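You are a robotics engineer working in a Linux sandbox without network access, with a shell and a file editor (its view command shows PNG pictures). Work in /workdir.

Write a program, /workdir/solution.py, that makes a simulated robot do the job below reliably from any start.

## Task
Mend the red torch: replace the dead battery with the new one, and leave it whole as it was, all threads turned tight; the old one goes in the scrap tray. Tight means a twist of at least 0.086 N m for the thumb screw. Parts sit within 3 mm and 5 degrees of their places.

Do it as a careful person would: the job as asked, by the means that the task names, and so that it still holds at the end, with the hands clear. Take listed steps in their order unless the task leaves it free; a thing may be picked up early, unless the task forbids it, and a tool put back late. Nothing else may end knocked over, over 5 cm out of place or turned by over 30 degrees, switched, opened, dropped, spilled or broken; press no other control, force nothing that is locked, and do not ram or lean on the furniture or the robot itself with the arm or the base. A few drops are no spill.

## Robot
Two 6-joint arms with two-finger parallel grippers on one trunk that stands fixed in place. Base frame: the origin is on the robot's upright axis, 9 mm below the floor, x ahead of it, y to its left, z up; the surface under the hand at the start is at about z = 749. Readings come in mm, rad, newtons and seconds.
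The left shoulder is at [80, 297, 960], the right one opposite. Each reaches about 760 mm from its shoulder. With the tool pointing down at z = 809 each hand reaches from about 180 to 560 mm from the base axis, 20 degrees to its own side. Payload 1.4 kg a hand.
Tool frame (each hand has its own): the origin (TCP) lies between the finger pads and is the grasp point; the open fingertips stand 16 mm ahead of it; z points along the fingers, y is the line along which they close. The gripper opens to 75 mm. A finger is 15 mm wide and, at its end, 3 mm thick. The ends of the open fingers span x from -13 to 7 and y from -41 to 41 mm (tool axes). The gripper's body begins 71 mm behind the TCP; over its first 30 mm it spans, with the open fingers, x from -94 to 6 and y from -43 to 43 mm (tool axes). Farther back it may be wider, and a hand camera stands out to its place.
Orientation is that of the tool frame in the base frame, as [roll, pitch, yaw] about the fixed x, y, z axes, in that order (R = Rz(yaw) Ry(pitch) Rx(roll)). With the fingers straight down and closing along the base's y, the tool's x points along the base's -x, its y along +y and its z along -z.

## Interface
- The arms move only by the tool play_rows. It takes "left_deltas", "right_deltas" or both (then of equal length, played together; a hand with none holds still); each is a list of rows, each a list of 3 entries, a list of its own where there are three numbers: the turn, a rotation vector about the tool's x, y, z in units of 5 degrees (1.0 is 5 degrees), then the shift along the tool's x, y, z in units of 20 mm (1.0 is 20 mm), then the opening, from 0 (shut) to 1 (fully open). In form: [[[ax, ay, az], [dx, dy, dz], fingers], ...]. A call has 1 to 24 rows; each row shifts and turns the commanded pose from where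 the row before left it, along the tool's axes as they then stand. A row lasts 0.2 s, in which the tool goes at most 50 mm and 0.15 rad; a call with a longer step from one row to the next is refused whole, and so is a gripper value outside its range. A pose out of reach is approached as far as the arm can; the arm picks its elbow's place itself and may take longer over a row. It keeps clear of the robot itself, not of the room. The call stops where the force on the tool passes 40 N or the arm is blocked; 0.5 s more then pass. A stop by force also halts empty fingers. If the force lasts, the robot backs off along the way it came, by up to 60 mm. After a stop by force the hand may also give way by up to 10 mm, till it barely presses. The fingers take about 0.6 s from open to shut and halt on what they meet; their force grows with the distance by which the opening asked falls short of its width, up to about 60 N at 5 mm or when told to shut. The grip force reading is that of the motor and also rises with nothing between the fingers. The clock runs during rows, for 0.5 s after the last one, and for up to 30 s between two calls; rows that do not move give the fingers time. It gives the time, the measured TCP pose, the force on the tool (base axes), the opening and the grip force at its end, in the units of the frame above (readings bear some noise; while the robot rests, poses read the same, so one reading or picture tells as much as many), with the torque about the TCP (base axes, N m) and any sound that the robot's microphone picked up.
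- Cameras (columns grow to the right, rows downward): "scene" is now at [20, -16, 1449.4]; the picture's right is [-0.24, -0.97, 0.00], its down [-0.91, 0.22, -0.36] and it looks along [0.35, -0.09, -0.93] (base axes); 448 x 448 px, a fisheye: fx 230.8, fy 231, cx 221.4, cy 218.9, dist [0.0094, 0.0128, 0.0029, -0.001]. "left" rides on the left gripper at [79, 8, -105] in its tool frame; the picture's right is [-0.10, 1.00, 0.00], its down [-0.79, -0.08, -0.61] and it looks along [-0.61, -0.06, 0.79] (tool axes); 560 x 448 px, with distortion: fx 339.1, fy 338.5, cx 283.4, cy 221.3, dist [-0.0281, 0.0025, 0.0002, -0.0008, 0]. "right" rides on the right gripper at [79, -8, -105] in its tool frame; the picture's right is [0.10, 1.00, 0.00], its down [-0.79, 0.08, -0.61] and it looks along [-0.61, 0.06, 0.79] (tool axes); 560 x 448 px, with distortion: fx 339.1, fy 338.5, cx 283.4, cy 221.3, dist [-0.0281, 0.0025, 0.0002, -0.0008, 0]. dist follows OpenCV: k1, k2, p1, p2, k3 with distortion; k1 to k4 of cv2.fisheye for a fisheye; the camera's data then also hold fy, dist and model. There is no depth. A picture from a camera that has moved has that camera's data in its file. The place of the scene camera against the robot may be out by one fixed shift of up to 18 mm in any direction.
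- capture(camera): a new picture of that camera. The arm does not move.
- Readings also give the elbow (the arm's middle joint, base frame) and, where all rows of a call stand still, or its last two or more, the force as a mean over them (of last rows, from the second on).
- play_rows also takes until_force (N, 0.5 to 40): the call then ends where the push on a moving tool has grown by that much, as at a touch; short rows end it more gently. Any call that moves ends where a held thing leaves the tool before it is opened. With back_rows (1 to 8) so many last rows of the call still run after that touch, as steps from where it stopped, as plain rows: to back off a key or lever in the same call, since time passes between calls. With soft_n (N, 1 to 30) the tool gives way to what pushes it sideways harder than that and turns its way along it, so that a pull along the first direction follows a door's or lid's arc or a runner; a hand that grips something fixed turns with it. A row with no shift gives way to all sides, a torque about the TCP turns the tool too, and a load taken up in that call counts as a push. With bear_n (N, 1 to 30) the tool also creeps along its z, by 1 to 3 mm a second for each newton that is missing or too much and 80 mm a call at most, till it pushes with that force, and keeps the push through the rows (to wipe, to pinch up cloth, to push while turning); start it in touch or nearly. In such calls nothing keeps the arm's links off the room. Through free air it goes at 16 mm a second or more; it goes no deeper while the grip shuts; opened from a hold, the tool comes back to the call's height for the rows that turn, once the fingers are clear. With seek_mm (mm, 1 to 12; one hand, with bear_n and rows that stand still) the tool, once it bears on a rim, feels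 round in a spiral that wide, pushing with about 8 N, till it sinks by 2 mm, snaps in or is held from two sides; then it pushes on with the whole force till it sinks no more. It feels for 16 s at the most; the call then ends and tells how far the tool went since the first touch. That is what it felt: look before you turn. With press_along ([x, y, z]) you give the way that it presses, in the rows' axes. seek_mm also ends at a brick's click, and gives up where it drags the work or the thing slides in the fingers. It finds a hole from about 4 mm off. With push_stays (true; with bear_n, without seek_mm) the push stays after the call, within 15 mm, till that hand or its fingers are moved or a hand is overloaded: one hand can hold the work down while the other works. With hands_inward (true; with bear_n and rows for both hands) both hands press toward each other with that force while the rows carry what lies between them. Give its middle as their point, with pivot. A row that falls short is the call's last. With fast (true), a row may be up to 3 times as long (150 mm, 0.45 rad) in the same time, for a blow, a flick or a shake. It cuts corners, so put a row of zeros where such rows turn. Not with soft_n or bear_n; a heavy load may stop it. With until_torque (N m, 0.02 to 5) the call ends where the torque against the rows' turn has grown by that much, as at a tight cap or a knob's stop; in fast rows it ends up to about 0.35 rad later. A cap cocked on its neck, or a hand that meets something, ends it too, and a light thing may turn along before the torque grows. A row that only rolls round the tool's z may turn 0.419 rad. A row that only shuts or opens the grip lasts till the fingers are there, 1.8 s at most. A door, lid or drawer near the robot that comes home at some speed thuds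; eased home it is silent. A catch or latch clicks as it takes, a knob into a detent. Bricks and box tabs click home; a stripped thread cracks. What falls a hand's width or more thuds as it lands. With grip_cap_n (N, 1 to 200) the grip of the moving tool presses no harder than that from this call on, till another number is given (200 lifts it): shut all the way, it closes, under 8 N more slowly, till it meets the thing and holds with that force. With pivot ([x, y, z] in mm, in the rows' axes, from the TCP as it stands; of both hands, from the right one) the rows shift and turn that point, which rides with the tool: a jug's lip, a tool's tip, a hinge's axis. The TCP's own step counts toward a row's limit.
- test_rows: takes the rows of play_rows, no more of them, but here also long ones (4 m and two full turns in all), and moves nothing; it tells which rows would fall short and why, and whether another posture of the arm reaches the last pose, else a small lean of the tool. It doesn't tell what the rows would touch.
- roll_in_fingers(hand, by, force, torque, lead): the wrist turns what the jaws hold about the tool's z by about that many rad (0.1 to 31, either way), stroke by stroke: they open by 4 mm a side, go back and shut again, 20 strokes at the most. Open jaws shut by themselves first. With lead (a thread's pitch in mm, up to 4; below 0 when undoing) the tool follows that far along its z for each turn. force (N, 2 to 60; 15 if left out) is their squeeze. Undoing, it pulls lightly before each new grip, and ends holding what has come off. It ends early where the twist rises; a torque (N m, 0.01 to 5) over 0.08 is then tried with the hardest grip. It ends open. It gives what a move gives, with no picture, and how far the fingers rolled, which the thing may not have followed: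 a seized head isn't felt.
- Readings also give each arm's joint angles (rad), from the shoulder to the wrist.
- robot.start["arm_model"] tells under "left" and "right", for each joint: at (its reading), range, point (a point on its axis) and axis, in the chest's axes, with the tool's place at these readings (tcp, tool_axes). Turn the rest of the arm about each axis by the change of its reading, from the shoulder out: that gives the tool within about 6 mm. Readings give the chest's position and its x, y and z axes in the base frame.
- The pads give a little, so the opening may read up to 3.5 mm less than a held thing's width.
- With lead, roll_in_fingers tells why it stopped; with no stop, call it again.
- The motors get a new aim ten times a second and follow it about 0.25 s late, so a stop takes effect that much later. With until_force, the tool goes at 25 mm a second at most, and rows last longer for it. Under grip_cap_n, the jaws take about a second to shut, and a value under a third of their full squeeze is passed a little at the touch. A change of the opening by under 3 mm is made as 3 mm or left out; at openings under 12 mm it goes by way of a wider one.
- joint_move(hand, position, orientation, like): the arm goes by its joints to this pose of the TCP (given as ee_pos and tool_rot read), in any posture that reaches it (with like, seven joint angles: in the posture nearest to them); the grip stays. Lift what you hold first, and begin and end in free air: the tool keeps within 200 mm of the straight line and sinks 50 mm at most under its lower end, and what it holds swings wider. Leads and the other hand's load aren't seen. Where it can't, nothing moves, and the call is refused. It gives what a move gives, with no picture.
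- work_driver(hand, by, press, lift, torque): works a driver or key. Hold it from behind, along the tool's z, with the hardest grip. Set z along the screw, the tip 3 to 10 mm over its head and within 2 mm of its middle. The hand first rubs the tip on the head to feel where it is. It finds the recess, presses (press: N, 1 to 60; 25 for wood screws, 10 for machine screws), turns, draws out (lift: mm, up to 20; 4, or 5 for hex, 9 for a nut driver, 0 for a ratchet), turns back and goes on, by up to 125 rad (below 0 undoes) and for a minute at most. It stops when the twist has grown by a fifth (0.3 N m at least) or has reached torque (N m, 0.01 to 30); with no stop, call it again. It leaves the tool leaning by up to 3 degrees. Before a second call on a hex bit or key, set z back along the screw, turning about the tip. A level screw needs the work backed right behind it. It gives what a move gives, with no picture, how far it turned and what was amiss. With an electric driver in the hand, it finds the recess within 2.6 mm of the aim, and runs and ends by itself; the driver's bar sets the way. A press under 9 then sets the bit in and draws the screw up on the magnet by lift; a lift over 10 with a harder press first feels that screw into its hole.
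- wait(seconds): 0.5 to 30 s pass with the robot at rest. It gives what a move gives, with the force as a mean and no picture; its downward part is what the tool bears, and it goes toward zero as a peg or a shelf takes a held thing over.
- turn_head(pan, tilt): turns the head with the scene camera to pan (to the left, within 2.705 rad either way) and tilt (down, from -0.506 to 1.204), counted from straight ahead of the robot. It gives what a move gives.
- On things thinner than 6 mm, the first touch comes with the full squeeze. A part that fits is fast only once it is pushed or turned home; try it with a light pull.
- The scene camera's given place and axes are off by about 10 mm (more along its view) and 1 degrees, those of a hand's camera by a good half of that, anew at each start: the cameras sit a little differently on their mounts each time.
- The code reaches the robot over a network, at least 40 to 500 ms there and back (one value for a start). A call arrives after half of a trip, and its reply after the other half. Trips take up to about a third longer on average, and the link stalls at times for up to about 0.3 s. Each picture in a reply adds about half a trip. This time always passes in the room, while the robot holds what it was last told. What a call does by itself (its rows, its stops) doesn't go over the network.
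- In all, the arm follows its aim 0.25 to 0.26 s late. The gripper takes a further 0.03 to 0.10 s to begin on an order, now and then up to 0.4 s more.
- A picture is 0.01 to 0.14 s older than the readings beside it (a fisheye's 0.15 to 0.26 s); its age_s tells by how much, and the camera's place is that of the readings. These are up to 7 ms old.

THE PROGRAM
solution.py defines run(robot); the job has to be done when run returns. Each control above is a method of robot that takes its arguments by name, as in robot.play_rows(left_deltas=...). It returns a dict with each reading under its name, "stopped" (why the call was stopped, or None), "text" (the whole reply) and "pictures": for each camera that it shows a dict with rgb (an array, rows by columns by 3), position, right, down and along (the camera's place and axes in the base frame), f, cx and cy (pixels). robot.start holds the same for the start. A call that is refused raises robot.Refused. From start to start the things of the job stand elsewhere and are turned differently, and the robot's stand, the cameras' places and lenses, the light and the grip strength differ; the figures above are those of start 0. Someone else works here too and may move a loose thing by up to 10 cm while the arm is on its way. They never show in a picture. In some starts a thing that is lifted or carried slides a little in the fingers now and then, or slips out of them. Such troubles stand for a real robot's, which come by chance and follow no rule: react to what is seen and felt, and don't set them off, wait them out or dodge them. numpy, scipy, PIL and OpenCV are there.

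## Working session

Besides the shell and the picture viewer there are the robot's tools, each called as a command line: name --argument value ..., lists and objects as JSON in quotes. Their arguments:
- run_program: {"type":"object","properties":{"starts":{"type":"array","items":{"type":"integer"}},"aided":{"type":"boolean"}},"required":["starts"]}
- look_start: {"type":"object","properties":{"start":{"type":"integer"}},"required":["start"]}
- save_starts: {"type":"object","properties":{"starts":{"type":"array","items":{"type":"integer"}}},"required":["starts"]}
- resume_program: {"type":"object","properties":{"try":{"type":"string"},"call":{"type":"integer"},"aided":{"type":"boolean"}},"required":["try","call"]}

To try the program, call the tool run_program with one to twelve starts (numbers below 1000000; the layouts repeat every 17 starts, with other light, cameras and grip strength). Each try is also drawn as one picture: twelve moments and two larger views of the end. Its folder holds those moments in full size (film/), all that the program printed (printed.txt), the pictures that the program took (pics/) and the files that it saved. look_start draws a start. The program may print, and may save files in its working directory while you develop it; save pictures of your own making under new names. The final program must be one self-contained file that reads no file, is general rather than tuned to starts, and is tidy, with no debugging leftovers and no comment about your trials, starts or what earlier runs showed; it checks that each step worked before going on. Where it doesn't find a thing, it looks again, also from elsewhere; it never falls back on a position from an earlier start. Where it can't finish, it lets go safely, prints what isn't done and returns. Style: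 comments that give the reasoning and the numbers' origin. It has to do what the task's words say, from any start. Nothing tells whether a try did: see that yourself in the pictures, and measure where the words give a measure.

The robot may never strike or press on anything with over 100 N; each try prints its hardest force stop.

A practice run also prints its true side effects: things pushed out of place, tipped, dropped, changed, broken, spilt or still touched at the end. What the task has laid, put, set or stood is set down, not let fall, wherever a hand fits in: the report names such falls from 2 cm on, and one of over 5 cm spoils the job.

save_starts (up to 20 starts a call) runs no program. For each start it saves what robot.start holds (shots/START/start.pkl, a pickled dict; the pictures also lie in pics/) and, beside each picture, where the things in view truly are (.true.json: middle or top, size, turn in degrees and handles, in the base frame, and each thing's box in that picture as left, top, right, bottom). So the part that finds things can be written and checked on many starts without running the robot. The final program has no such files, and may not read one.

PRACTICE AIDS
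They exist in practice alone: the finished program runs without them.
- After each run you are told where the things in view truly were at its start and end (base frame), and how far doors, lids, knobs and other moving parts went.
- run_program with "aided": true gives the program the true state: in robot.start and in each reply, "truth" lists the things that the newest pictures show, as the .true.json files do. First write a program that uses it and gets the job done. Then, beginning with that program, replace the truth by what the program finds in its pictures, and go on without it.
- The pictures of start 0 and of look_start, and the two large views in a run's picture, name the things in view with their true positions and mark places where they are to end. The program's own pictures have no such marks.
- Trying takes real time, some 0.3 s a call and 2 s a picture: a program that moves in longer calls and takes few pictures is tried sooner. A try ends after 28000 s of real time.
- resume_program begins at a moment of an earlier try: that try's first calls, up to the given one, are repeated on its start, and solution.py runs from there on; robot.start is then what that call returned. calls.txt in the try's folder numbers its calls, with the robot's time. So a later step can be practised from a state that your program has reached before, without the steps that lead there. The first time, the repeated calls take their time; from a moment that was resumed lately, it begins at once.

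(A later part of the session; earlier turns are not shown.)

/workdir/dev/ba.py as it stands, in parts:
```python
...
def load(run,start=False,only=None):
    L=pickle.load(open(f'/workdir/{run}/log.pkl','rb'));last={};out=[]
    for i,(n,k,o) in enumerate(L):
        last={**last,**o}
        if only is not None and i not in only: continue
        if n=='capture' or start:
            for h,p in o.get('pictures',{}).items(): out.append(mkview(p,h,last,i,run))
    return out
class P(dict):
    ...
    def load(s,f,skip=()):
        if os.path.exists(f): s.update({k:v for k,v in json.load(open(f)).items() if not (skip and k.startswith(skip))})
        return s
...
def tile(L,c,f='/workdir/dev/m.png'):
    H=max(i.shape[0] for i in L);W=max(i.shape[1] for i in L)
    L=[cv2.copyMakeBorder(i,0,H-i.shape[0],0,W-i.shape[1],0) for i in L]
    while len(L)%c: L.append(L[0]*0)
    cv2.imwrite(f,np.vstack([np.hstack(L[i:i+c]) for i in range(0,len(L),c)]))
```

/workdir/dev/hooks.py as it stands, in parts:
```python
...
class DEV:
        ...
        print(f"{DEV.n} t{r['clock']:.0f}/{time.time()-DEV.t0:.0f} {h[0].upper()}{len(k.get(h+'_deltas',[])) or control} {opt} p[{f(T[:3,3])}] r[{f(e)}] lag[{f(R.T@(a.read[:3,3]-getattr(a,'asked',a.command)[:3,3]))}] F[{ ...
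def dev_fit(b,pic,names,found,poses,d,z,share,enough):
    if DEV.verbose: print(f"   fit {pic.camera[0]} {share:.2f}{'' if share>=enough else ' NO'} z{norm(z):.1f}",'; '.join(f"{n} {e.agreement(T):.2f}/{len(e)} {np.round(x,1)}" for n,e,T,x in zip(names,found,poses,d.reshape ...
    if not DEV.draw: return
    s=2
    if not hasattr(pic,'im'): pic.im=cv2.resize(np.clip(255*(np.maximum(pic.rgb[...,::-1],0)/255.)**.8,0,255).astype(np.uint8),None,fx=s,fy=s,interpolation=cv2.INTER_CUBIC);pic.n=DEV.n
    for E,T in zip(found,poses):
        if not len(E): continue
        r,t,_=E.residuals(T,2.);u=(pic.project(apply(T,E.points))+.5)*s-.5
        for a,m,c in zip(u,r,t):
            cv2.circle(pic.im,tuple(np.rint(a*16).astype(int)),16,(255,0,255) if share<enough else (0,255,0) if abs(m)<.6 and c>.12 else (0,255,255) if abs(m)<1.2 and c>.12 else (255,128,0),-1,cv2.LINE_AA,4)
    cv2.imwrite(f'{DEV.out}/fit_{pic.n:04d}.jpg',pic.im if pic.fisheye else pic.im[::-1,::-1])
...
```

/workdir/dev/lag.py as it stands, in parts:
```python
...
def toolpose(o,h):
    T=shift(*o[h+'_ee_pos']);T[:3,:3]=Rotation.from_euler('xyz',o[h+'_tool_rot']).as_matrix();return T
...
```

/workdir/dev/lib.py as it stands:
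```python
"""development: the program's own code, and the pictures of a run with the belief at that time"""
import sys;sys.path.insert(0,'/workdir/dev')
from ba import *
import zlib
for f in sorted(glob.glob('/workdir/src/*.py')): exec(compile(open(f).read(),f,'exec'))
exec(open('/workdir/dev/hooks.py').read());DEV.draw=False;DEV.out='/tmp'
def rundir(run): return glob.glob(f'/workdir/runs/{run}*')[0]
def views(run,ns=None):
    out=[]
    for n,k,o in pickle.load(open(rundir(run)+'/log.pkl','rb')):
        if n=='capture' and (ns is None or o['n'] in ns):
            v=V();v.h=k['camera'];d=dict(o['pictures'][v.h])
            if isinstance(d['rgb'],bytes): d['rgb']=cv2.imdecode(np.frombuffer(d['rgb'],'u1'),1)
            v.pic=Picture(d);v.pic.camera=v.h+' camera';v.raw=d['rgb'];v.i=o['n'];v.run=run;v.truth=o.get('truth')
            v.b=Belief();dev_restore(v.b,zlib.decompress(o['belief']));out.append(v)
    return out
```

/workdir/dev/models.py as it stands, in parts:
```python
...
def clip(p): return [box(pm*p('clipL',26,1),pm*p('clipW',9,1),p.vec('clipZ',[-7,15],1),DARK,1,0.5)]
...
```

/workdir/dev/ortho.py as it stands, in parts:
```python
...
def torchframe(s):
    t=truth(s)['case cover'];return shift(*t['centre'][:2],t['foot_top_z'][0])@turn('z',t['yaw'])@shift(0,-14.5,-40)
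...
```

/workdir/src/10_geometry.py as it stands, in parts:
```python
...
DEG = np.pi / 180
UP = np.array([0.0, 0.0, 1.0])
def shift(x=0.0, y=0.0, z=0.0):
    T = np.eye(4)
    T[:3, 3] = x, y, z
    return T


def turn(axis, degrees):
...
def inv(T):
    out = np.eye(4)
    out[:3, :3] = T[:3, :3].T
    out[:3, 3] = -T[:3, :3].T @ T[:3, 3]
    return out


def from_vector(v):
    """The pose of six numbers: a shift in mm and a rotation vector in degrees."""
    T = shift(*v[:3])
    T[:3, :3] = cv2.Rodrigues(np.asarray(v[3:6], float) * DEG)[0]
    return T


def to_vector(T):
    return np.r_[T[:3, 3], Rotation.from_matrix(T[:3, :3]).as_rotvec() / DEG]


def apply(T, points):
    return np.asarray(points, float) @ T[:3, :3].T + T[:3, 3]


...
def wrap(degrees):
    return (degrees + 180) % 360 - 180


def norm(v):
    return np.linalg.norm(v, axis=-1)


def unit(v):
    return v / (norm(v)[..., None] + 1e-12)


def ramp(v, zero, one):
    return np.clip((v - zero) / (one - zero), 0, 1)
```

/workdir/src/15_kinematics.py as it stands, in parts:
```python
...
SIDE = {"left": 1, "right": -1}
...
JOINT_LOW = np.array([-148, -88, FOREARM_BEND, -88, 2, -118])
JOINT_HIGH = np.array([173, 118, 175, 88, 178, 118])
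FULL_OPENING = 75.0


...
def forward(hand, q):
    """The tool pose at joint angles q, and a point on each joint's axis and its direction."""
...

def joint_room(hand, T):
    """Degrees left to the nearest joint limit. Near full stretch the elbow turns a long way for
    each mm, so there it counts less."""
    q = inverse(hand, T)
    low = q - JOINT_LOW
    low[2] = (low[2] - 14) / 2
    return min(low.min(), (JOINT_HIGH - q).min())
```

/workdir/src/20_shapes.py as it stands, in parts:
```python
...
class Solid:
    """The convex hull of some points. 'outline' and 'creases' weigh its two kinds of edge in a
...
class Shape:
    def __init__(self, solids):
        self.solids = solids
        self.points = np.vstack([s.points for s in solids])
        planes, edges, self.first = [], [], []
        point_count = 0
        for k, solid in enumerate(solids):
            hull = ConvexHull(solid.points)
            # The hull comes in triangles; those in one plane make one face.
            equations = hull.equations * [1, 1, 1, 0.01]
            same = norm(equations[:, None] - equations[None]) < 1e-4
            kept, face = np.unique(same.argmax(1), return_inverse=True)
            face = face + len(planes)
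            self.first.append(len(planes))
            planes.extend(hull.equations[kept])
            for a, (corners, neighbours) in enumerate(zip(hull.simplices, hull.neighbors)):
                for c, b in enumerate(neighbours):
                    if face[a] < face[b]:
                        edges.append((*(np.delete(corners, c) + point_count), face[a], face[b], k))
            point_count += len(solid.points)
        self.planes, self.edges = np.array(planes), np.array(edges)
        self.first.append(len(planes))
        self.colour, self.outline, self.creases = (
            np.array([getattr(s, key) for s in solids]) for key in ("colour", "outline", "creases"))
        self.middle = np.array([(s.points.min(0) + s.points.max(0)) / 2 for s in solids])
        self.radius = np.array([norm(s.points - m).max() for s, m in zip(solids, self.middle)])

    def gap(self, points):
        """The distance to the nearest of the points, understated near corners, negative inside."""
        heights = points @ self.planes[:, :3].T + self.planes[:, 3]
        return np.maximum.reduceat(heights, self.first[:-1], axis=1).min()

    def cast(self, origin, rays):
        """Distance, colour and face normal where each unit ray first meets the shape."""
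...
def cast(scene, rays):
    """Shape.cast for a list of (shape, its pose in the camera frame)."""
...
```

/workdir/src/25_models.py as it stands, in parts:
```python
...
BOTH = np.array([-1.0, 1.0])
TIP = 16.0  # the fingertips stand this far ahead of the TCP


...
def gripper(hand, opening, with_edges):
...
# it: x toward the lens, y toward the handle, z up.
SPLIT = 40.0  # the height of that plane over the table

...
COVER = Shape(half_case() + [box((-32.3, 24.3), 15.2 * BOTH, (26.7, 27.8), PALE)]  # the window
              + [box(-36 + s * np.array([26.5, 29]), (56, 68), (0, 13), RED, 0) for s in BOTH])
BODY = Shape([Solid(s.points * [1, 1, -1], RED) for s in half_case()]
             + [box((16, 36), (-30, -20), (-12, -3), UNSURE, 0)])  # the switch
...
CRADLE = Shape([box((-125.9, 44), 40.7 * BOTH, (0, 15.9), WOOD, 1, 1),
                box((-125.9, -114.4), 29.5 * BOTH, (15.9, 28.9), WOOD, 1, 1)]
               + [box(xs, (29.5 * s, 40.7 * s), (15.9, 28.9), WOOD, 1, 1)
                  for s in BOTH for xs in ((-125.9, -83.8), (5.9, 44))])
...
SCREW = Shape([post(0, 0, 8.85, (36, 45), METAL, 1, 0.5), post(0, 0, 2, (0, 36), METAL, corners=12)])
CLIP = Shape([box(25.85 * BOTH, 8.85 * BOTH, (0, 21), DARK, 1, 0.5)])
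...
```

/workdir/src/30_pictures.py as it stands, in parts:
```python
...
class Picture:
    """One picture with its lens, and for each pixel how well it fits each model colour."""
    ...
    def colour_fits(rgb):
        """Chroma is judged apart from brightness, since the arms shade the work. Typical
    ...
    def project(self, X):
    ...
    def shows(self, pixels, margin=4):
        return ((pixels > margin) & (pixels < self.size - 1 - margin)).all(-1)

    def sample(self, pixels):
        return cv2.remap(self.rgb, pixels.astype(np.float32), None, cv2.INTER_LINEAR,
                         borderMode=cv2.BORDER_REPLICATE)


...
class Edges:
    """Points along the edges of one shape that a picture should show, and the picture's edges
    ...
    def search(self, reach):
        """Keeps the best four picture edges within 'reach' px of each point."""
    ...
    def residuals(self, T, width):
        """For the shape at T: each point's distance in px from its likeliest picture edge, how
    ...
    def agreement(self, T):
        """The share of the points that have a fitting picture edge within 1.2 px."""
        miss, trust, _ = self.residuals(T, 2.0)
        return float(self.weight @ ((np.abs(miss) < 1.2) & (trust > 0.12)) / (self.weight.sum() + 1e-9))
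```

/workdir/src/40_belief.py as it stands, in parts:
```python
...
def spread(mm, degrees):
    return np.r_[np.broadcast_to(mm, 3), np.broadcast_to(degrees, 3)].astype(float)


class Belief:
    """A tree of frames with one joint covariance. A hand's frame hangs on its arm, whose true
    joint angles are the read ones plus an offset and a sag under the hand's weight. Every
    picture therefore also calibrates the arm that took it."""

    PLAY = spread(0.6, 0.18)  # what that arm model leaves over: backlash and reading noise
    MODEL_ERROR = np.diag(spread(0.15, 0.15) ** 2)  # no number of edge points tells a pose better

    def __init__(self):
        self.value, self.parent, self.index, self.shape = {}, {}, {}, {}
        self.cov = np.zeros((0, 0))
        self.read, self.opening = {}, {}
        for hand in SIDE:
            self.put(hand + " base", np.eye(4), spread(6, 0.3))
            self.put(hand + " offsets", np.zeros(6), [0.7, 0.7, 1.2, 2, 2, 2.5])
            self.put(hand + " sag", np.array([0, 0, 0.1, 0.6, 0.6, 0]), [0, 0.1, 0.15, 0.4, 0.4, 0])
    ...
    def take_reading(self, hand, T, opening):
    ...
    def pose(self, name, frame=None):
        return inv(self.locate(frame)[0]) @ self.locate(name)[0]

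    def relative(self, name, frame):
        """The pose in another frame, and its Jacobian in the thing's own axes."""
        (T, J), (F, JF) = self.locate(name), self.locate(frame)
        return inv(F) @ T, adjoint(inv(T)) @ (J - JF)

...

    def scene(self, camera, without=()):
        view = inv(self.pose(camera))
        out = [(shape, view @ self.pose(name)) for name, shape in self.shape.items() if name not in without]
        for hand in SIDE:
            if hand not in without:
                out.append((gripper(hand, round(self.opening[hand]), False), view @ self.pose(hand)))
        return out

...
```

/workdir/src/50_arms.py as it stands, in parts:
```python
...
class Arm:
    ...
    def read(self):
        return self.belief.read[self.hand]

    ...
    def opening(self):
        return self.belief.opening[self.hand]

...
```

```bash
cd /workdir && python3 - <<'EOF'
import re
def sub(f,a,b,n=1):
    s=open(f).read();assert a in s,(f,a);open(f,'w').write(s.replace(a,b,n))
# kinematics
sub('src/15_kinematics.py','FULL_OPENING = 75.0\n','''STIFFNESS = np.array([80, 80, 80, 10, 10, 10]) * DEG  # N m per degree, measured under known loads
FULL_OPENING = 75.0
TIP = 16.0  # the fingertips stand this far ahead of the TCP
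''')
sub('src/25_models.py','TIP = 16.0  # the fingertips stand this far ahead of the TCP\n','')
s=open('src/15_kinematics.py').read();s=s[:s.index('def joint_room')]+'''def joint_room(q):
    """Degrees left to the nearest joint limit. Near full stretch the elbow turns a long way for
    each mm, so there it counts less."""
    low = q - JOINT_LOW
    low[2] = (low[2] - 14) / 2
    return min(low.min(), (JOINT_HIGH - q).min())


def give(hand, q):
    """How many degrees each joint gives way for each newton with which the fingertips push."""
    T, points, axes = forward(hand, q)
    return np.cross(axes, apply(T, TIP * UP) - points) / 1000 / STIFFNESS[:, None]
''';open('src/15_kinematics.py','w').write(s)
# shapes
sub('src/20_shapes.py','''    def gap(self, points):''','''        # Points about 10 mm apart on its edges, for keeping it clear of other things.
        ends = self.points[self.edges[:, :2]]
        skin = np.vstack([np.linspace(a, b, int(norm(a - b) / 10) + 2) for a, b in ends])
        self.skin = skin[np.unique(np.floor(skin / 7), axis=0, return_index=True)[1]]

    def gap(self, points):''')
sub('src/20_shapes.py','self.middle)])\n\n        # Points','self.middle)])\n        # Points')
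sub('src/20_shapes.py','''        heights = points @ self.planes[:, :3].T + self.planes[:, 3]
        return np.maximum.reduceat(heights, self.first[:-1], axis=1).min()
''','''        outside = np.maximum(self.points.min(0) - points, points - self.points.max(0)).max(1)
        heights = points[outside < 40] @ self.planes[:, :3].T + self.planes[:, 3]
        return np.maximum.reduceat(heights, self.first[:-1], axis=1).min(initial=40)
''')
sub('src/20_shapes.py','"""The distance to the nearest of the points, understated near corners, negative inside."""','"""The distance to the nearest of the points: 40 at most, less near corners, below 0 inside."""')
open('src/30_pictures.py','a').write('''

class Match:
    """The poses of some shapes that suit a picture best. They are searched in whitened
    coordinates z: 'root' @ z tells how far each shape lies from its expected pose."""

    MODEL_ERROR = np.eye(6) * 0.15 ** 2  # no number of edge points tells a pose better (mm, degrees)

    def __init__(self, picture, shapes, expected, root, others, z=None):
        self.picture, self.shapes, self.expected, self.others = picture, shapes, expected, others
        self.roots = np.split(root, len(shapes))
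        self.z, self.share = np.zeros(len(root)) if z is None else z, 0.0
        self.found = self.edges(4.0)
        self.count = sum(map(len, self.found))
        if self.count < 8:
            return
        if z is None:
            self.z = self.coarse_search(self.edges(max(2.0, self.count / 50)))
        for reach, widths in ((7, (5, 3, 2, 1.5)), (4, (1.5, 1, 1))):
            self.found = [e.search(reach) for e in self.edges(4.0 if self.count > 150 else 2.5)]
            for width in widths:
                self.refine(width)
        self.share = float(np.average([e.agreement(T) for e, T in zip(self.found, self.poses)],
                                      weights=[e.weight.sum() + 1e-9 for e in self.found]))

    @property
    def poses(self):
        return [T @ from_vector(L @ self.z) for T, L in zip(self.expected, self.roots)]

    def edges(self, spacing):
        own = list(zip(self.shapes, self.poses))
        return [Edges(self.picture, shape, T, own + self.others, spacing) for shape, T in own]

    def coarse_search(self, found):
        """Tries poses drawn from the prior, then ever closer round the best of them."""
        parts = [(e, T, L) for e, T, L in zip(found, self.expected, self.roots) if len(e)]
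        blur = max((np.percentile(norm(e.search(1).residuals(T, 1)[2] @ L), 80) for e, T, L in parts), default=0)
        if blur < 2:
            return self.z
        random, best, step = np.random.default_rng(0), self.z[None], 1.2
        total = sum(e.weight.sum() for e in found)
        draws = int(np.clip(30 * blur ** 2, 400, 4000))
        while step * blur > 0.8:
            tries = np.vstack([best, best[np.arange(draws) % len(best)] + step * random.normal(size=(draws, len(self.z)))])
            score = -0.003 * norm(tries) ** 2
            for e, T, L in parts:
                moves = np.tile(np.eye(4), (len(tries), 1, 1))
                moves[:, :3, 3] = tries @ L[:3].T
                moves[:, :3, :3] = Rotation.from_rotvec(tries @ L[3:].T * DEG).as_matrix()
                score = score + e.match(T @ moves) * e.weight.sum() / total
            best, step, draws = tries[np.argsort(-score)[:12]], step * 0.55, 500
        return best[0]

    def refine(self, width):
        """One Gauss-Newton step."""
        self.information, pull = np.eye(len(self.z)), self.z.copy()
        for e, T, L in zip(self.found, self.poses, self.roots):
            miss, trust, slope = e.residuals(T, width)
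            weighted = slope.T * trust * e.weight
            soften = np.linalg.inv(np.eye(6) + weighted @ slope @ self.MODEL_ERROR)
            self.information += L.T @ soften @ weighted @ slope @ L
            pull += L.T @ soften @ weighted @ miss
        self.z = self.z - np.linalg.solve(self.information, pull)

    def filling(self):
        """The share of the first shape's visible face that has its colour."""
        shape, T, picture = self.shapes[0], self.poses[0], self.picture
        corners = np.clip(picture.project(apply(T, shape.points)), 0, picture.size - 1)
        pixels = np.stack(np.meshgrid(*np.linspace(corners.min(0), corners.max(0), 24).T), -1).reshape(-1, 2).astype(int)
        rays = picture.rays(pixels)
        distance, colour, _ = cast([(shape, T)], rays)
        seen = distance < cast(self.others, rays)[0]
        return float(picture.fits[colour, pixels[:, 1], pixels[:, 0]][seen].sum() / (seen.sum() + 1))


def edge_field(rgb):
    """How strong an edge runs through each pixel, as the two parts of its doubled direction."""
    light = np.log(np.float32(rgb) + 10)
    gx, gy = (cv2.Sobel(light, -1, *order) / 8 for order in ((1, 0), (0, 1)))
    xx, yy, xy = (gx * gx).sum(-1), (gy * gy).sum(-1), (gx * gy).sum(-1)
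    return [cv2.GaussianBlur(part / (xx + yy + 0.07 ** 2), (0, 0), 0.8) for part in (xx - yy, 2 * xy)]


def likely_places(picture, view, shape, region, others, count):
    """Searches a plane for a shape that lies on it. The picture is warped to a top view and
    compared with the shape's top view at every turn. 'view' is the plane's frame in the camera's."""
    (x0, x1), (y0, y1) = region
    radius = norm(shape.points[:, :2]).max()
    step = np.clip(radius / 16, 2, 4)
    u = step * np.arange(-int(radius / step) - 5, int(radius / step) + 6)
    grid = np.stack(np.meshgrid(u, u, [-1e4]), -1).reshape(-1, 3)
    distance, colour, _ = (a.reshape(len(u), len(u), -1)[..., 0] for a in shape.cast(1e4 * UP, unit(grid)))
    inside = np.isfinite(distance)
    around = cv2.dilate(np.uint8(inside), np.ones((9, 9))) - inside
    main = np.bincount(colour[inside]).argmax()

    height = 1e4 - np.median(distance[inside & (cv2.dilate(around, np.ones((3, 3))) > 0)])
    ground = np.stack(np.meshgrid(np.arange(x0, x1, step), np.arange(y0, y1, step), [height]), -1)[:, :, 0]
    X = apply(view, ground)
    pixels = picture.project(X)
    seen = picture.shows(pixels) & (X[..., 2] > 20)
    seen[seen] = cast(others, unit(X[seen]))[0] > norm(X[seen]) + 40
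    top = picture.sample(pixels)
    fits = np.where(seen, Picture.colour_fits(top), np.float32(0.3))
    field = [part * cv2.erode(np.uint8(seen), np.ones((3, 3))) for part in edge_field(top)]

    def turned(mask, yaw):
        return cv2.warpAffine(np.float32(mask), cv2.getRotationMatrix2D((len(u) // 2,) * 2, -yaw, 1), mask.shape)

    def compared(image, kernel):
        return cv2.filter2D(image, -1, kernel, borderType=cv2.BORDER_CONSTANT)

    yaws = np.linspace(0, 360, 4 * int(radius / step / 1.5 + 1), endpoint=False)
    scores = np.zeros((len(yaws),) + seen.shape, np.float32)
    for score, yaw in zip(scores, yaws):
        for c in np.unique(colour[inside]):
            score += compared(fits[c], turned((colour == c) / inside.sum() - (c == main) * around / around.sum() / 2, yaw))
        outline = edge_field(100 * turned(inside, yaw)[..., None].repeat(3, -1) + 50)
        score += sum(map(compared, field, outline)) / np.hypot(*outline).sum()
    places = []
    for _ in range(count):
        k, row, column = np.unravel_index(scores.argmax(), scores.shape)
        places.append(shift(*ground[row, column, :2]) @ turn("z", yaws[k]))
        similar = np.abs(wrap(yaws - yaws[k])) < 35
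        scores[similar] -= 9 * (norm(ground - ground[row, column]) < radius / 2)
    return places
''')
s=open('src/40_belief.py').read()
s=s.replace("    MODEL_ERROR = np.diag(spread(0.15, 0.15) ** 2)  # no number of edge points tells a pose better\n","")
s=s[:s.index('    def scene(self')]+'''    def rides_on(self, name, carriers):
        return name is not None and (name in carriers or self.rides_on(self.parent[name], carriers))

    def scene(self, view, without=()):
        """The hands and the things, but for those named, each with its pose seen from 'view'."""
        shapes = {**self.shape, **{hand: gripper(hand, round(self.opening[hand]), False) for hand in SIDE}}
        return [(shape, inv(view) @ self.pose(name)) for name, shape in shapes.items() if name not in without]

    def fit(self, picture, names, enough=0.45, shapes=None, near=None):
        """Fits the named things to a picture, from the poses 'near' if given. Returns the share
        of their edges that it shows, and learns from it only if that is enough."""
        shapes = shapes or [self.shape[name] for name in names]
        poses, jacobians = zip(*(self.relative(name, picture.camera) for name in names))
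        # Only the things' poses before the camera are searched. The rest of the state follows
        # by its correlation with them.
        J = np.vstack(jacobians)
        root = np.linalg.cholesky(J @ self.cov @ J.T + 1e-6 * np.eye(len(J)))

        def whitened(goals):
            rest = [to_vector(inv(self.pose(name, picture.camera)) @ T) for name, T in zip(names, goals)]
            return np.linalg.solve(root.T @ root + 0.01 * np.eye(len(J)), root.T @ np.concatenate(rest))

        match = Match(picture, shapes, poses, root, self.scene(self.pose(picture.camera), names), near and whitened(near))
        share = match.share * (ramp(match.filling(), 0.3, 0.6) if len(names) == 1 and match.share else 1)
        dev_fit(self, picture, names, match, root @ match.z, share, enough)  #DEV
        if share >= enough:
            gain = np.linalg.solve(root, J @ self.cov).T
            self.cov = self.cov - gain @ (np.eye(len(J)) - np.linalg.inv(match.information)) @ gain.T
            self.cov = (self.cov + self.cov.T) / 2
            self.correct(gain @ match.z)
            # A large correction is not quite linear: a second step lands on the fitted poses.
            self.correct(gain @ whitened(match.poses))
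        return share

    def correct(self, step):
        for name, i in self.index.items():
            old = self.value[name]
            self.value[name] = old + step[i] if old.ndim == 1 else old @ from_vector(step[i])


def detect(picture, view, shape, region, others, doubt, count=5):
    """Matches of a shape on a plane, the best first. 'doubt' is the spread of a first guess."""
    matches = [Match(picture, [shape], [view @ T], np.diag(doubt), others)
               for T in likely_places(picture, view, shape, region, others, count)]
    for match in matches:
        # A few edges fit anywhere, so a shape that is mostly hidden counts for less.
        whole = len(Edges(picture, shape, match.poses[0], [(shape, match.poses[0])]))
        shown = picture.shows(picture.project(apply(match.poses[0], shape.skin))).mean()
        match.share *= ramp(match.filling(), 0.45, 0.8) * ramp(shown * match.count / (whole + 1), 0.1, 0.6)
    return sorted(matches, key=lambda match: -match.share)
'''
open('src/40_belief.py','w').write(s)
open('src/25_models.py','a').write('''

def placed(shape, T):
    return [Solid(apply(T, s.points), s.colour, s.outline, s.creases) for s in shape.solids]


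SCREWS = {"front screw": shift(40, 0, -4.7), "rear screw": shift(-102, 0, -4.7)}  # their tips when tight
CLIP_SEAT = shift(-36, 62, -8)
WHOLE_TORCH = Shape(CRADLE.solids + [solid for shape, T in ((BODY, shift()), (COVER, shift()), (CLIP, CLIP_SEAT),
                                                           *((SCREW, T) for T in SCREWS.values()))
                                     for solid in placed(shape, shift(0, 0, SPLIT) @ T)])
''')
sub('src/25_models.py','SPLIT = 40.0','SPLIT = 39.9')
sub('dev/hooks.py','def dev_fit(b,pic,names,found,poses,d,z,share,enough):\n','def dev_fit(b,pic,names,m,d,share,enough):\n    found,poses,z=m.found,m.poses,m.z\n    if m.count<8:\n        if DEV.verbose: print("   fit: not in view",names)\n        return\n')
EOF
cat > dev/det.py <<'EOF'
from lib import *
from ortho import truth,torchframe
DEV.verbose=False
for s in map(int,sys.argv[1:]):
    d=pickle.load(open(f'/workdir/shots/{s}/start.pkl','rb'));b=Belief();T=torchframe(s);t0=time.time()
    for h in SIDE: b.take_reading(h,toolpose(d,h),75)
    P={h:Picture(d['pictures'][h]) for h in d['pictures']};sh=[]
    for h in SIDE: P[h].camera=h+' camera';sh.append(b.fit(P[h],[h],shapes=[gripper(h,75,True)]))
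    print(s,'fingers',np.array(sh))
    for h in P:
        C=P[h].stated if h=='scene' else b.pose(h+' camera')
        M=detect(P[h],inv(C)@shift(0,0,740),WHOLE_TORCH,((200,750),(-450,500)),b.scene(C),spread([6,6,10],[2,2,3]),3)
        print('   ',h,*['%.2f %s'%(m.share,to_vector(inv(T)@C@m.poses[0]).round()) for m in M],'%.1fs'%(time.time()-t0))
EOF
cd dev; export OMP_NUM_THREADS=1 OPENBLAS_NUM_THREADS=1; python3 det.py 0 1 2 3 4 5 6 7 8 > /tmp/a & python3 det.py 9 10 11 12 13 14 15 16 > /tmp/b; wait; cat /tmp/a /tmp/b | sed 's/\. / /g; s/  */ /g'
```

```text
0 fingers [0.93 0.91]
 scene 0.90 [-22 7 2 -1 0 0.] 0.30 [-25 15 -8 1 -1 178.] 0.00 [ 72 259 -12 -1 -0 169.] 2.4s
 right 0.89 [ 7 -10 -7 -2 -1 -0.] 0.19 [ 9 -8 -7 1 -5 -178.] 0.04 [ -73 -14 -1 -2 -2 -178.] 4.4s
 left 0.92 [ 2 -0 1 -1 -1 3.] 0.22 [ 10 1 -4 3 -2 -179.] 0.00 [ 74 263 -2 5 2 162.] 6.3s
1 fingers [0.96 0.89]
 scene 0.91 [ 1 -16 -12 -2 0 -1.] 0.29 [ -9 -26 12 -1 -0 179.] 0.00 [-96 -27 19 -0 -1 180.] 2.4s
 right 0.90 [-13 -2 9 0 1 -0.] 0.19 [-18 -20 21 2 3 170.] 0.12 [-92 -6 17 3 -3 179.] 4.3s
 left 0.92 [-11 -4 -7 -0 2 -2.] 0.32 [ -6 -4 -3 1 -2 176.] 0.00 [-92 -1 -9 2 8 177.] 6.0s
2 fingers [0.9 0.96]
 scene 0.89 [ 0 13 -2 -0 -0 -2.] 0.37 [ 4 12 1 1 -1 179.] 0.00 [-29 234 -3 0 -0 170.] 1.8s
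 right 0.93 [-1 -7 -2 -0 3 -4.] 0.20 [ 1 -9 -1 0 -0 175.] 0.02 [ 79 -0 7 -0 -1 -159.] 3.3s
 left 0.85 [-25 22 -13 5 0 -2.] 0.13 [-50 26 8 2 -3 173.] 0.00 [-114 38 7 1 -1 16.] 4.9s
3 fingers [0.97 0.92]
 scene 0.94 [ 8 15 -7 -1 -0 0.] 0.44 [ 8 14 -1 1 1 -180.] 0.00 [ -81 9 6 1 -1 -180.] 1.8s
 right 0.95 [-11 -2 2 -1 0 2.] 0.19 [ -10 -4 4 -0 -3 -180.] 0.00 [-126 -15 -8 -0 -3 -162.] 3.5s
 left 0.93 [-9 5 -6 0 2 1.] 0.12 [ 2 6 -2 -0 1 -175.] 0.00 [-87 10 3 -1 0 14.] 5.1s
4 fingers [0.93 0.94]
 scene 0.88 [-15 2 6 -0 1 -1.] 0.40 [-11 4 5 1 -1 179.] 0.00 [-99 7 6 -1 1 177.] 1.8s
 right 0.92 [ -9 -12 -9 -2 2 0.] 0.23 [ -10 -17 -1 -4 -1 -180.] 0.00 [ 71 -19 -0 -0 2 0.] 3.4s
 left 0.89 [ 3 -10 2 -3 -1 2.] 0.27 [ 10 -7 -0 0 1 180.] 0.00 [-138 -16 -3 -3 -2 4.] 5.0s
5 fingers [0.92 0.92]
 scene 0.94 [ 17 -14 12 -0 0 -1.] 0.55 [ 17 -9 2 1 0 -180.] 0.09 [ 7 -6 -7 -1 -1 -26.] 1.8s
 right 0.91 [-4 2 7 0 2 -2.] 0.19 [ -6 15 -10 -0 8 176.] 0.08 [-85 4 10 2 5 178.] 3.5s
 left 0.91 [-2 -8 0 -2 0 1.] 0.17 [ 5 -9 -2 6 -5 -179.] 0.00 [-39 201 5 4 0 162.] 5.1s
6 fingers [0.95 0.91]
 scene 0.97 [ 4 18 5 0 0 -1.] 0.40 [ 4 15 9 -0 -0 180.] 0.00 [-85 13 19 0 1 180.] 1.8s
 right 0.90 [12 -9 -6 -2 -1 -2.] 0.19 [ 12 -11 -3 0 2 179.] 0.00 [ -72 -10 -3 -3 -4 -179.] 3.3s
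 left 0.88 [-5 -4 -3 -1 0 0.] 0.46 [ -0 -5 2 2 -1 179.] 0.00 [ -75 -6 6 -4 1 -179.] 4.8s
7 fingers [0.89 0.96]
 scene 0.96 [ 5 5 15 0 -0 -0.] 0.38 [ 12 10 7 -1 -0 179.] 0.00 [ 70 225 -5 -0 -0 168.] 1.8s
 right 0.90 [-16 -7 1 -0 1 3.] 0.15 [ -13 -1 -1 -1 5 -177.] 0.08 [ -98 -11 1 -1 -7 -177.] 3.4s
 left 0.89 [14 37 21 -1 -1 4.] 0.65 [28 36 13 0 -3 4.] 0.07 [ 29 58 10 3 -1 178.] 4.9s
8 fingers [0.94 0.94]
 scene 0.88 [-19 16 2 -0 1 -0.] 0.28 [-16 14 9 1 -1 180.] 0.00 [-108 20 15 -1 1 175.] 1.7s
 right 0.92 [-17 16 14 3 2 -1.] 0.16 [-12 18 14 -2 -6 177.] 0.11 [-97 17 17 0 -3 178.] 3.4s
 left 0.94 [-16 -12 -6 -3 3 0.] 0.18 [ -7 -13 -9 -1 -6 -180.] 0.00 [ 22 224 -18 -3 2 173.] 4.9s
9 fingers [0.92 0.91]
 scene 0.93 [ 9 -20 -10 -2 -0 -0.] 0.33 [ 4 -26 8 -1 -0 179.] 0.00 [-83 -28 16 0 -0 180.] 2.3s
 right 0.93 [ 2 -10 -5 -2 -0 1.] 0.21 [ -2 -15 2 -3 -1 177.] 0.07 [ 62 -41 47 2 1 2.] 4.3s
 left 0.92 [ 9 -13 6 -4 -2 4.] 0.15 [ 12 -13 11 2 -6 -176.] 0.00 [ 81 -7 19 -2 -4 -176.] 6.5s
10 fingers [0.97 0.9 ]
 scene 0.95 [14 8 7 -1 0 0.] 0.35 [ 15 11 6 -0 -1 179.] 0.00 [ 14 205 -4 -0 -0 174.] 2.3s
 right 0.86 [ 0 -15 -7 -3 -0 -1.] 0.10 [ -4 -15 -2 2 0 -180.] 0.07 [-81 -14 -2 1 1 180.] 4.3s
 left 0.00 [-185 153 -17 -2 -1 -179.] 0.00 [-397 286 3 -0 -0 76.] 0.00 [-38 94 -11 1 -0 138.] 5.8s
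11 fingers [0.95 0.96]
 scene 0.92 [ 10 24 -10 -1 -0 -1.] 0.28 [ 0 13 8 0 -1 177.] 0.00 [-87 11 15 -0 1 179.] 1.8s
 right 0.92 [ -7 -12 -7 -2 -0 3.] 0.23 [ -9 -19 3 -5 -2 -175.] 0.00 [-120 -45 7 -1 -2 -160.] 3.5s
 left 0.92 [ 2 3 2 1 -1 -1.] 0.22 [ 9 7 -4 1 -3 178.] 0.00 [-119 5 -5 3 6 179.] 5.1s
12 fingers [0.97 0.93]
 scene 0.96 [ 9 3 -6 -0 -0 -0.] 0.42 [ 10 0 2 1 -1 180.] 0.05 [ 5 14 -2 1 1 29.] 1.8s
 right 0.94 [-10 -23 -14 -4 2 2.] 0.18 [ -8 -24 -11 -1 -3 -177.] 0.00 [ -93 -28 -8 -5 -6 -176.] 3.5s
 left 0.90 [ -4 -10 -5 -1 1 -2.] 0.26 [ 3 -13 1 1 1 176.] 0.00 [-104 -6 -12 1 7 179.] 5.0s
13 fingers [0.95 0.93]
 scene 0.95 [ 35 -10 -0 -1 0 -1.] 0.45 [ 36 -16 12 2 -0 178.] 0.00 [-65 -18 19 -1 -0 177.] 1.8s
 right 0.95 [-24 -5 1 -1 2 4.] 0.21 [ -22 -7 3 -3 -2 -178.] 0.04 [-104 -16 10 -4 -4 -176.] 3.4s
 left 0.92 [ -4 -22 -3 -2 1 -3.] 0.19 [ -1 -22 8 3 -1 174.] 0.00 [ 98 224 -6 -2 0 175.] 4.9s
14 fingers [0.9 0.92]
 scene 0.95 [-8 -3 -3 -1 0 1.] 0.35 [ -4 -3 -0 -1 0 -180.] 0.00 [-100 -5 8 -1 -0 178.] 1.8s
 right 0.78 [-5 22 24 4 -0 -2.] 0.22 [ 2 28 24 -1 -2 -175.] 0.00 [-106 29 16 2 1 179.] 3.5s
 left 0.92 [-4 4 -2 -1 1 2.] 0.16 [ -1 0 11 2 1 176.] 0.00 [-141 -3 1 1 -1 8.] 5.2s
15 fingers [0.97 0.95]
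 scene 0.89 [ 0 1 5 -0 -1 1.] 0.22 [ 4 1 4 2 -0 -179.] 0.01 [92 -4 3 -1 0 -4.] 1.8s
 right 0.90 [-5 1 5 0 2 -1.] 0.19 [ -4 -4 9 2 2 177.] 0.02 [-86 -4 15 3 -1 179.] 3.3s
 left 0.93 [ 14 -14 9 -0 -2 -2.] 0.34 [ 20 -14 11 1 1 178.] 0.00 [-55 -1 7 1 -0 32.] 4.8s
16 fingers [0.95 0.92]
 scene 0.94 [21 15 5 0 -1 -0.] 0.37 [ 25 16 4 -0 0 -180.] 0.03 [16 32 -0 1 0 30.] 1.8s
 right 0.93 [ 2 -11 -4 -2 2 -2.] 0.20 [ 3 -12 -5 4 4 171.] 0.07 [-76 -12 5 -0 2 174.] 3.4s
 left 0.93 [ -9 -19 -4 -2 1 -4.] 0.08 [-27 -18 -4 1 4 176.] 0.00 [ 24 214 -16 -0 -1 171.] 5.0s
```

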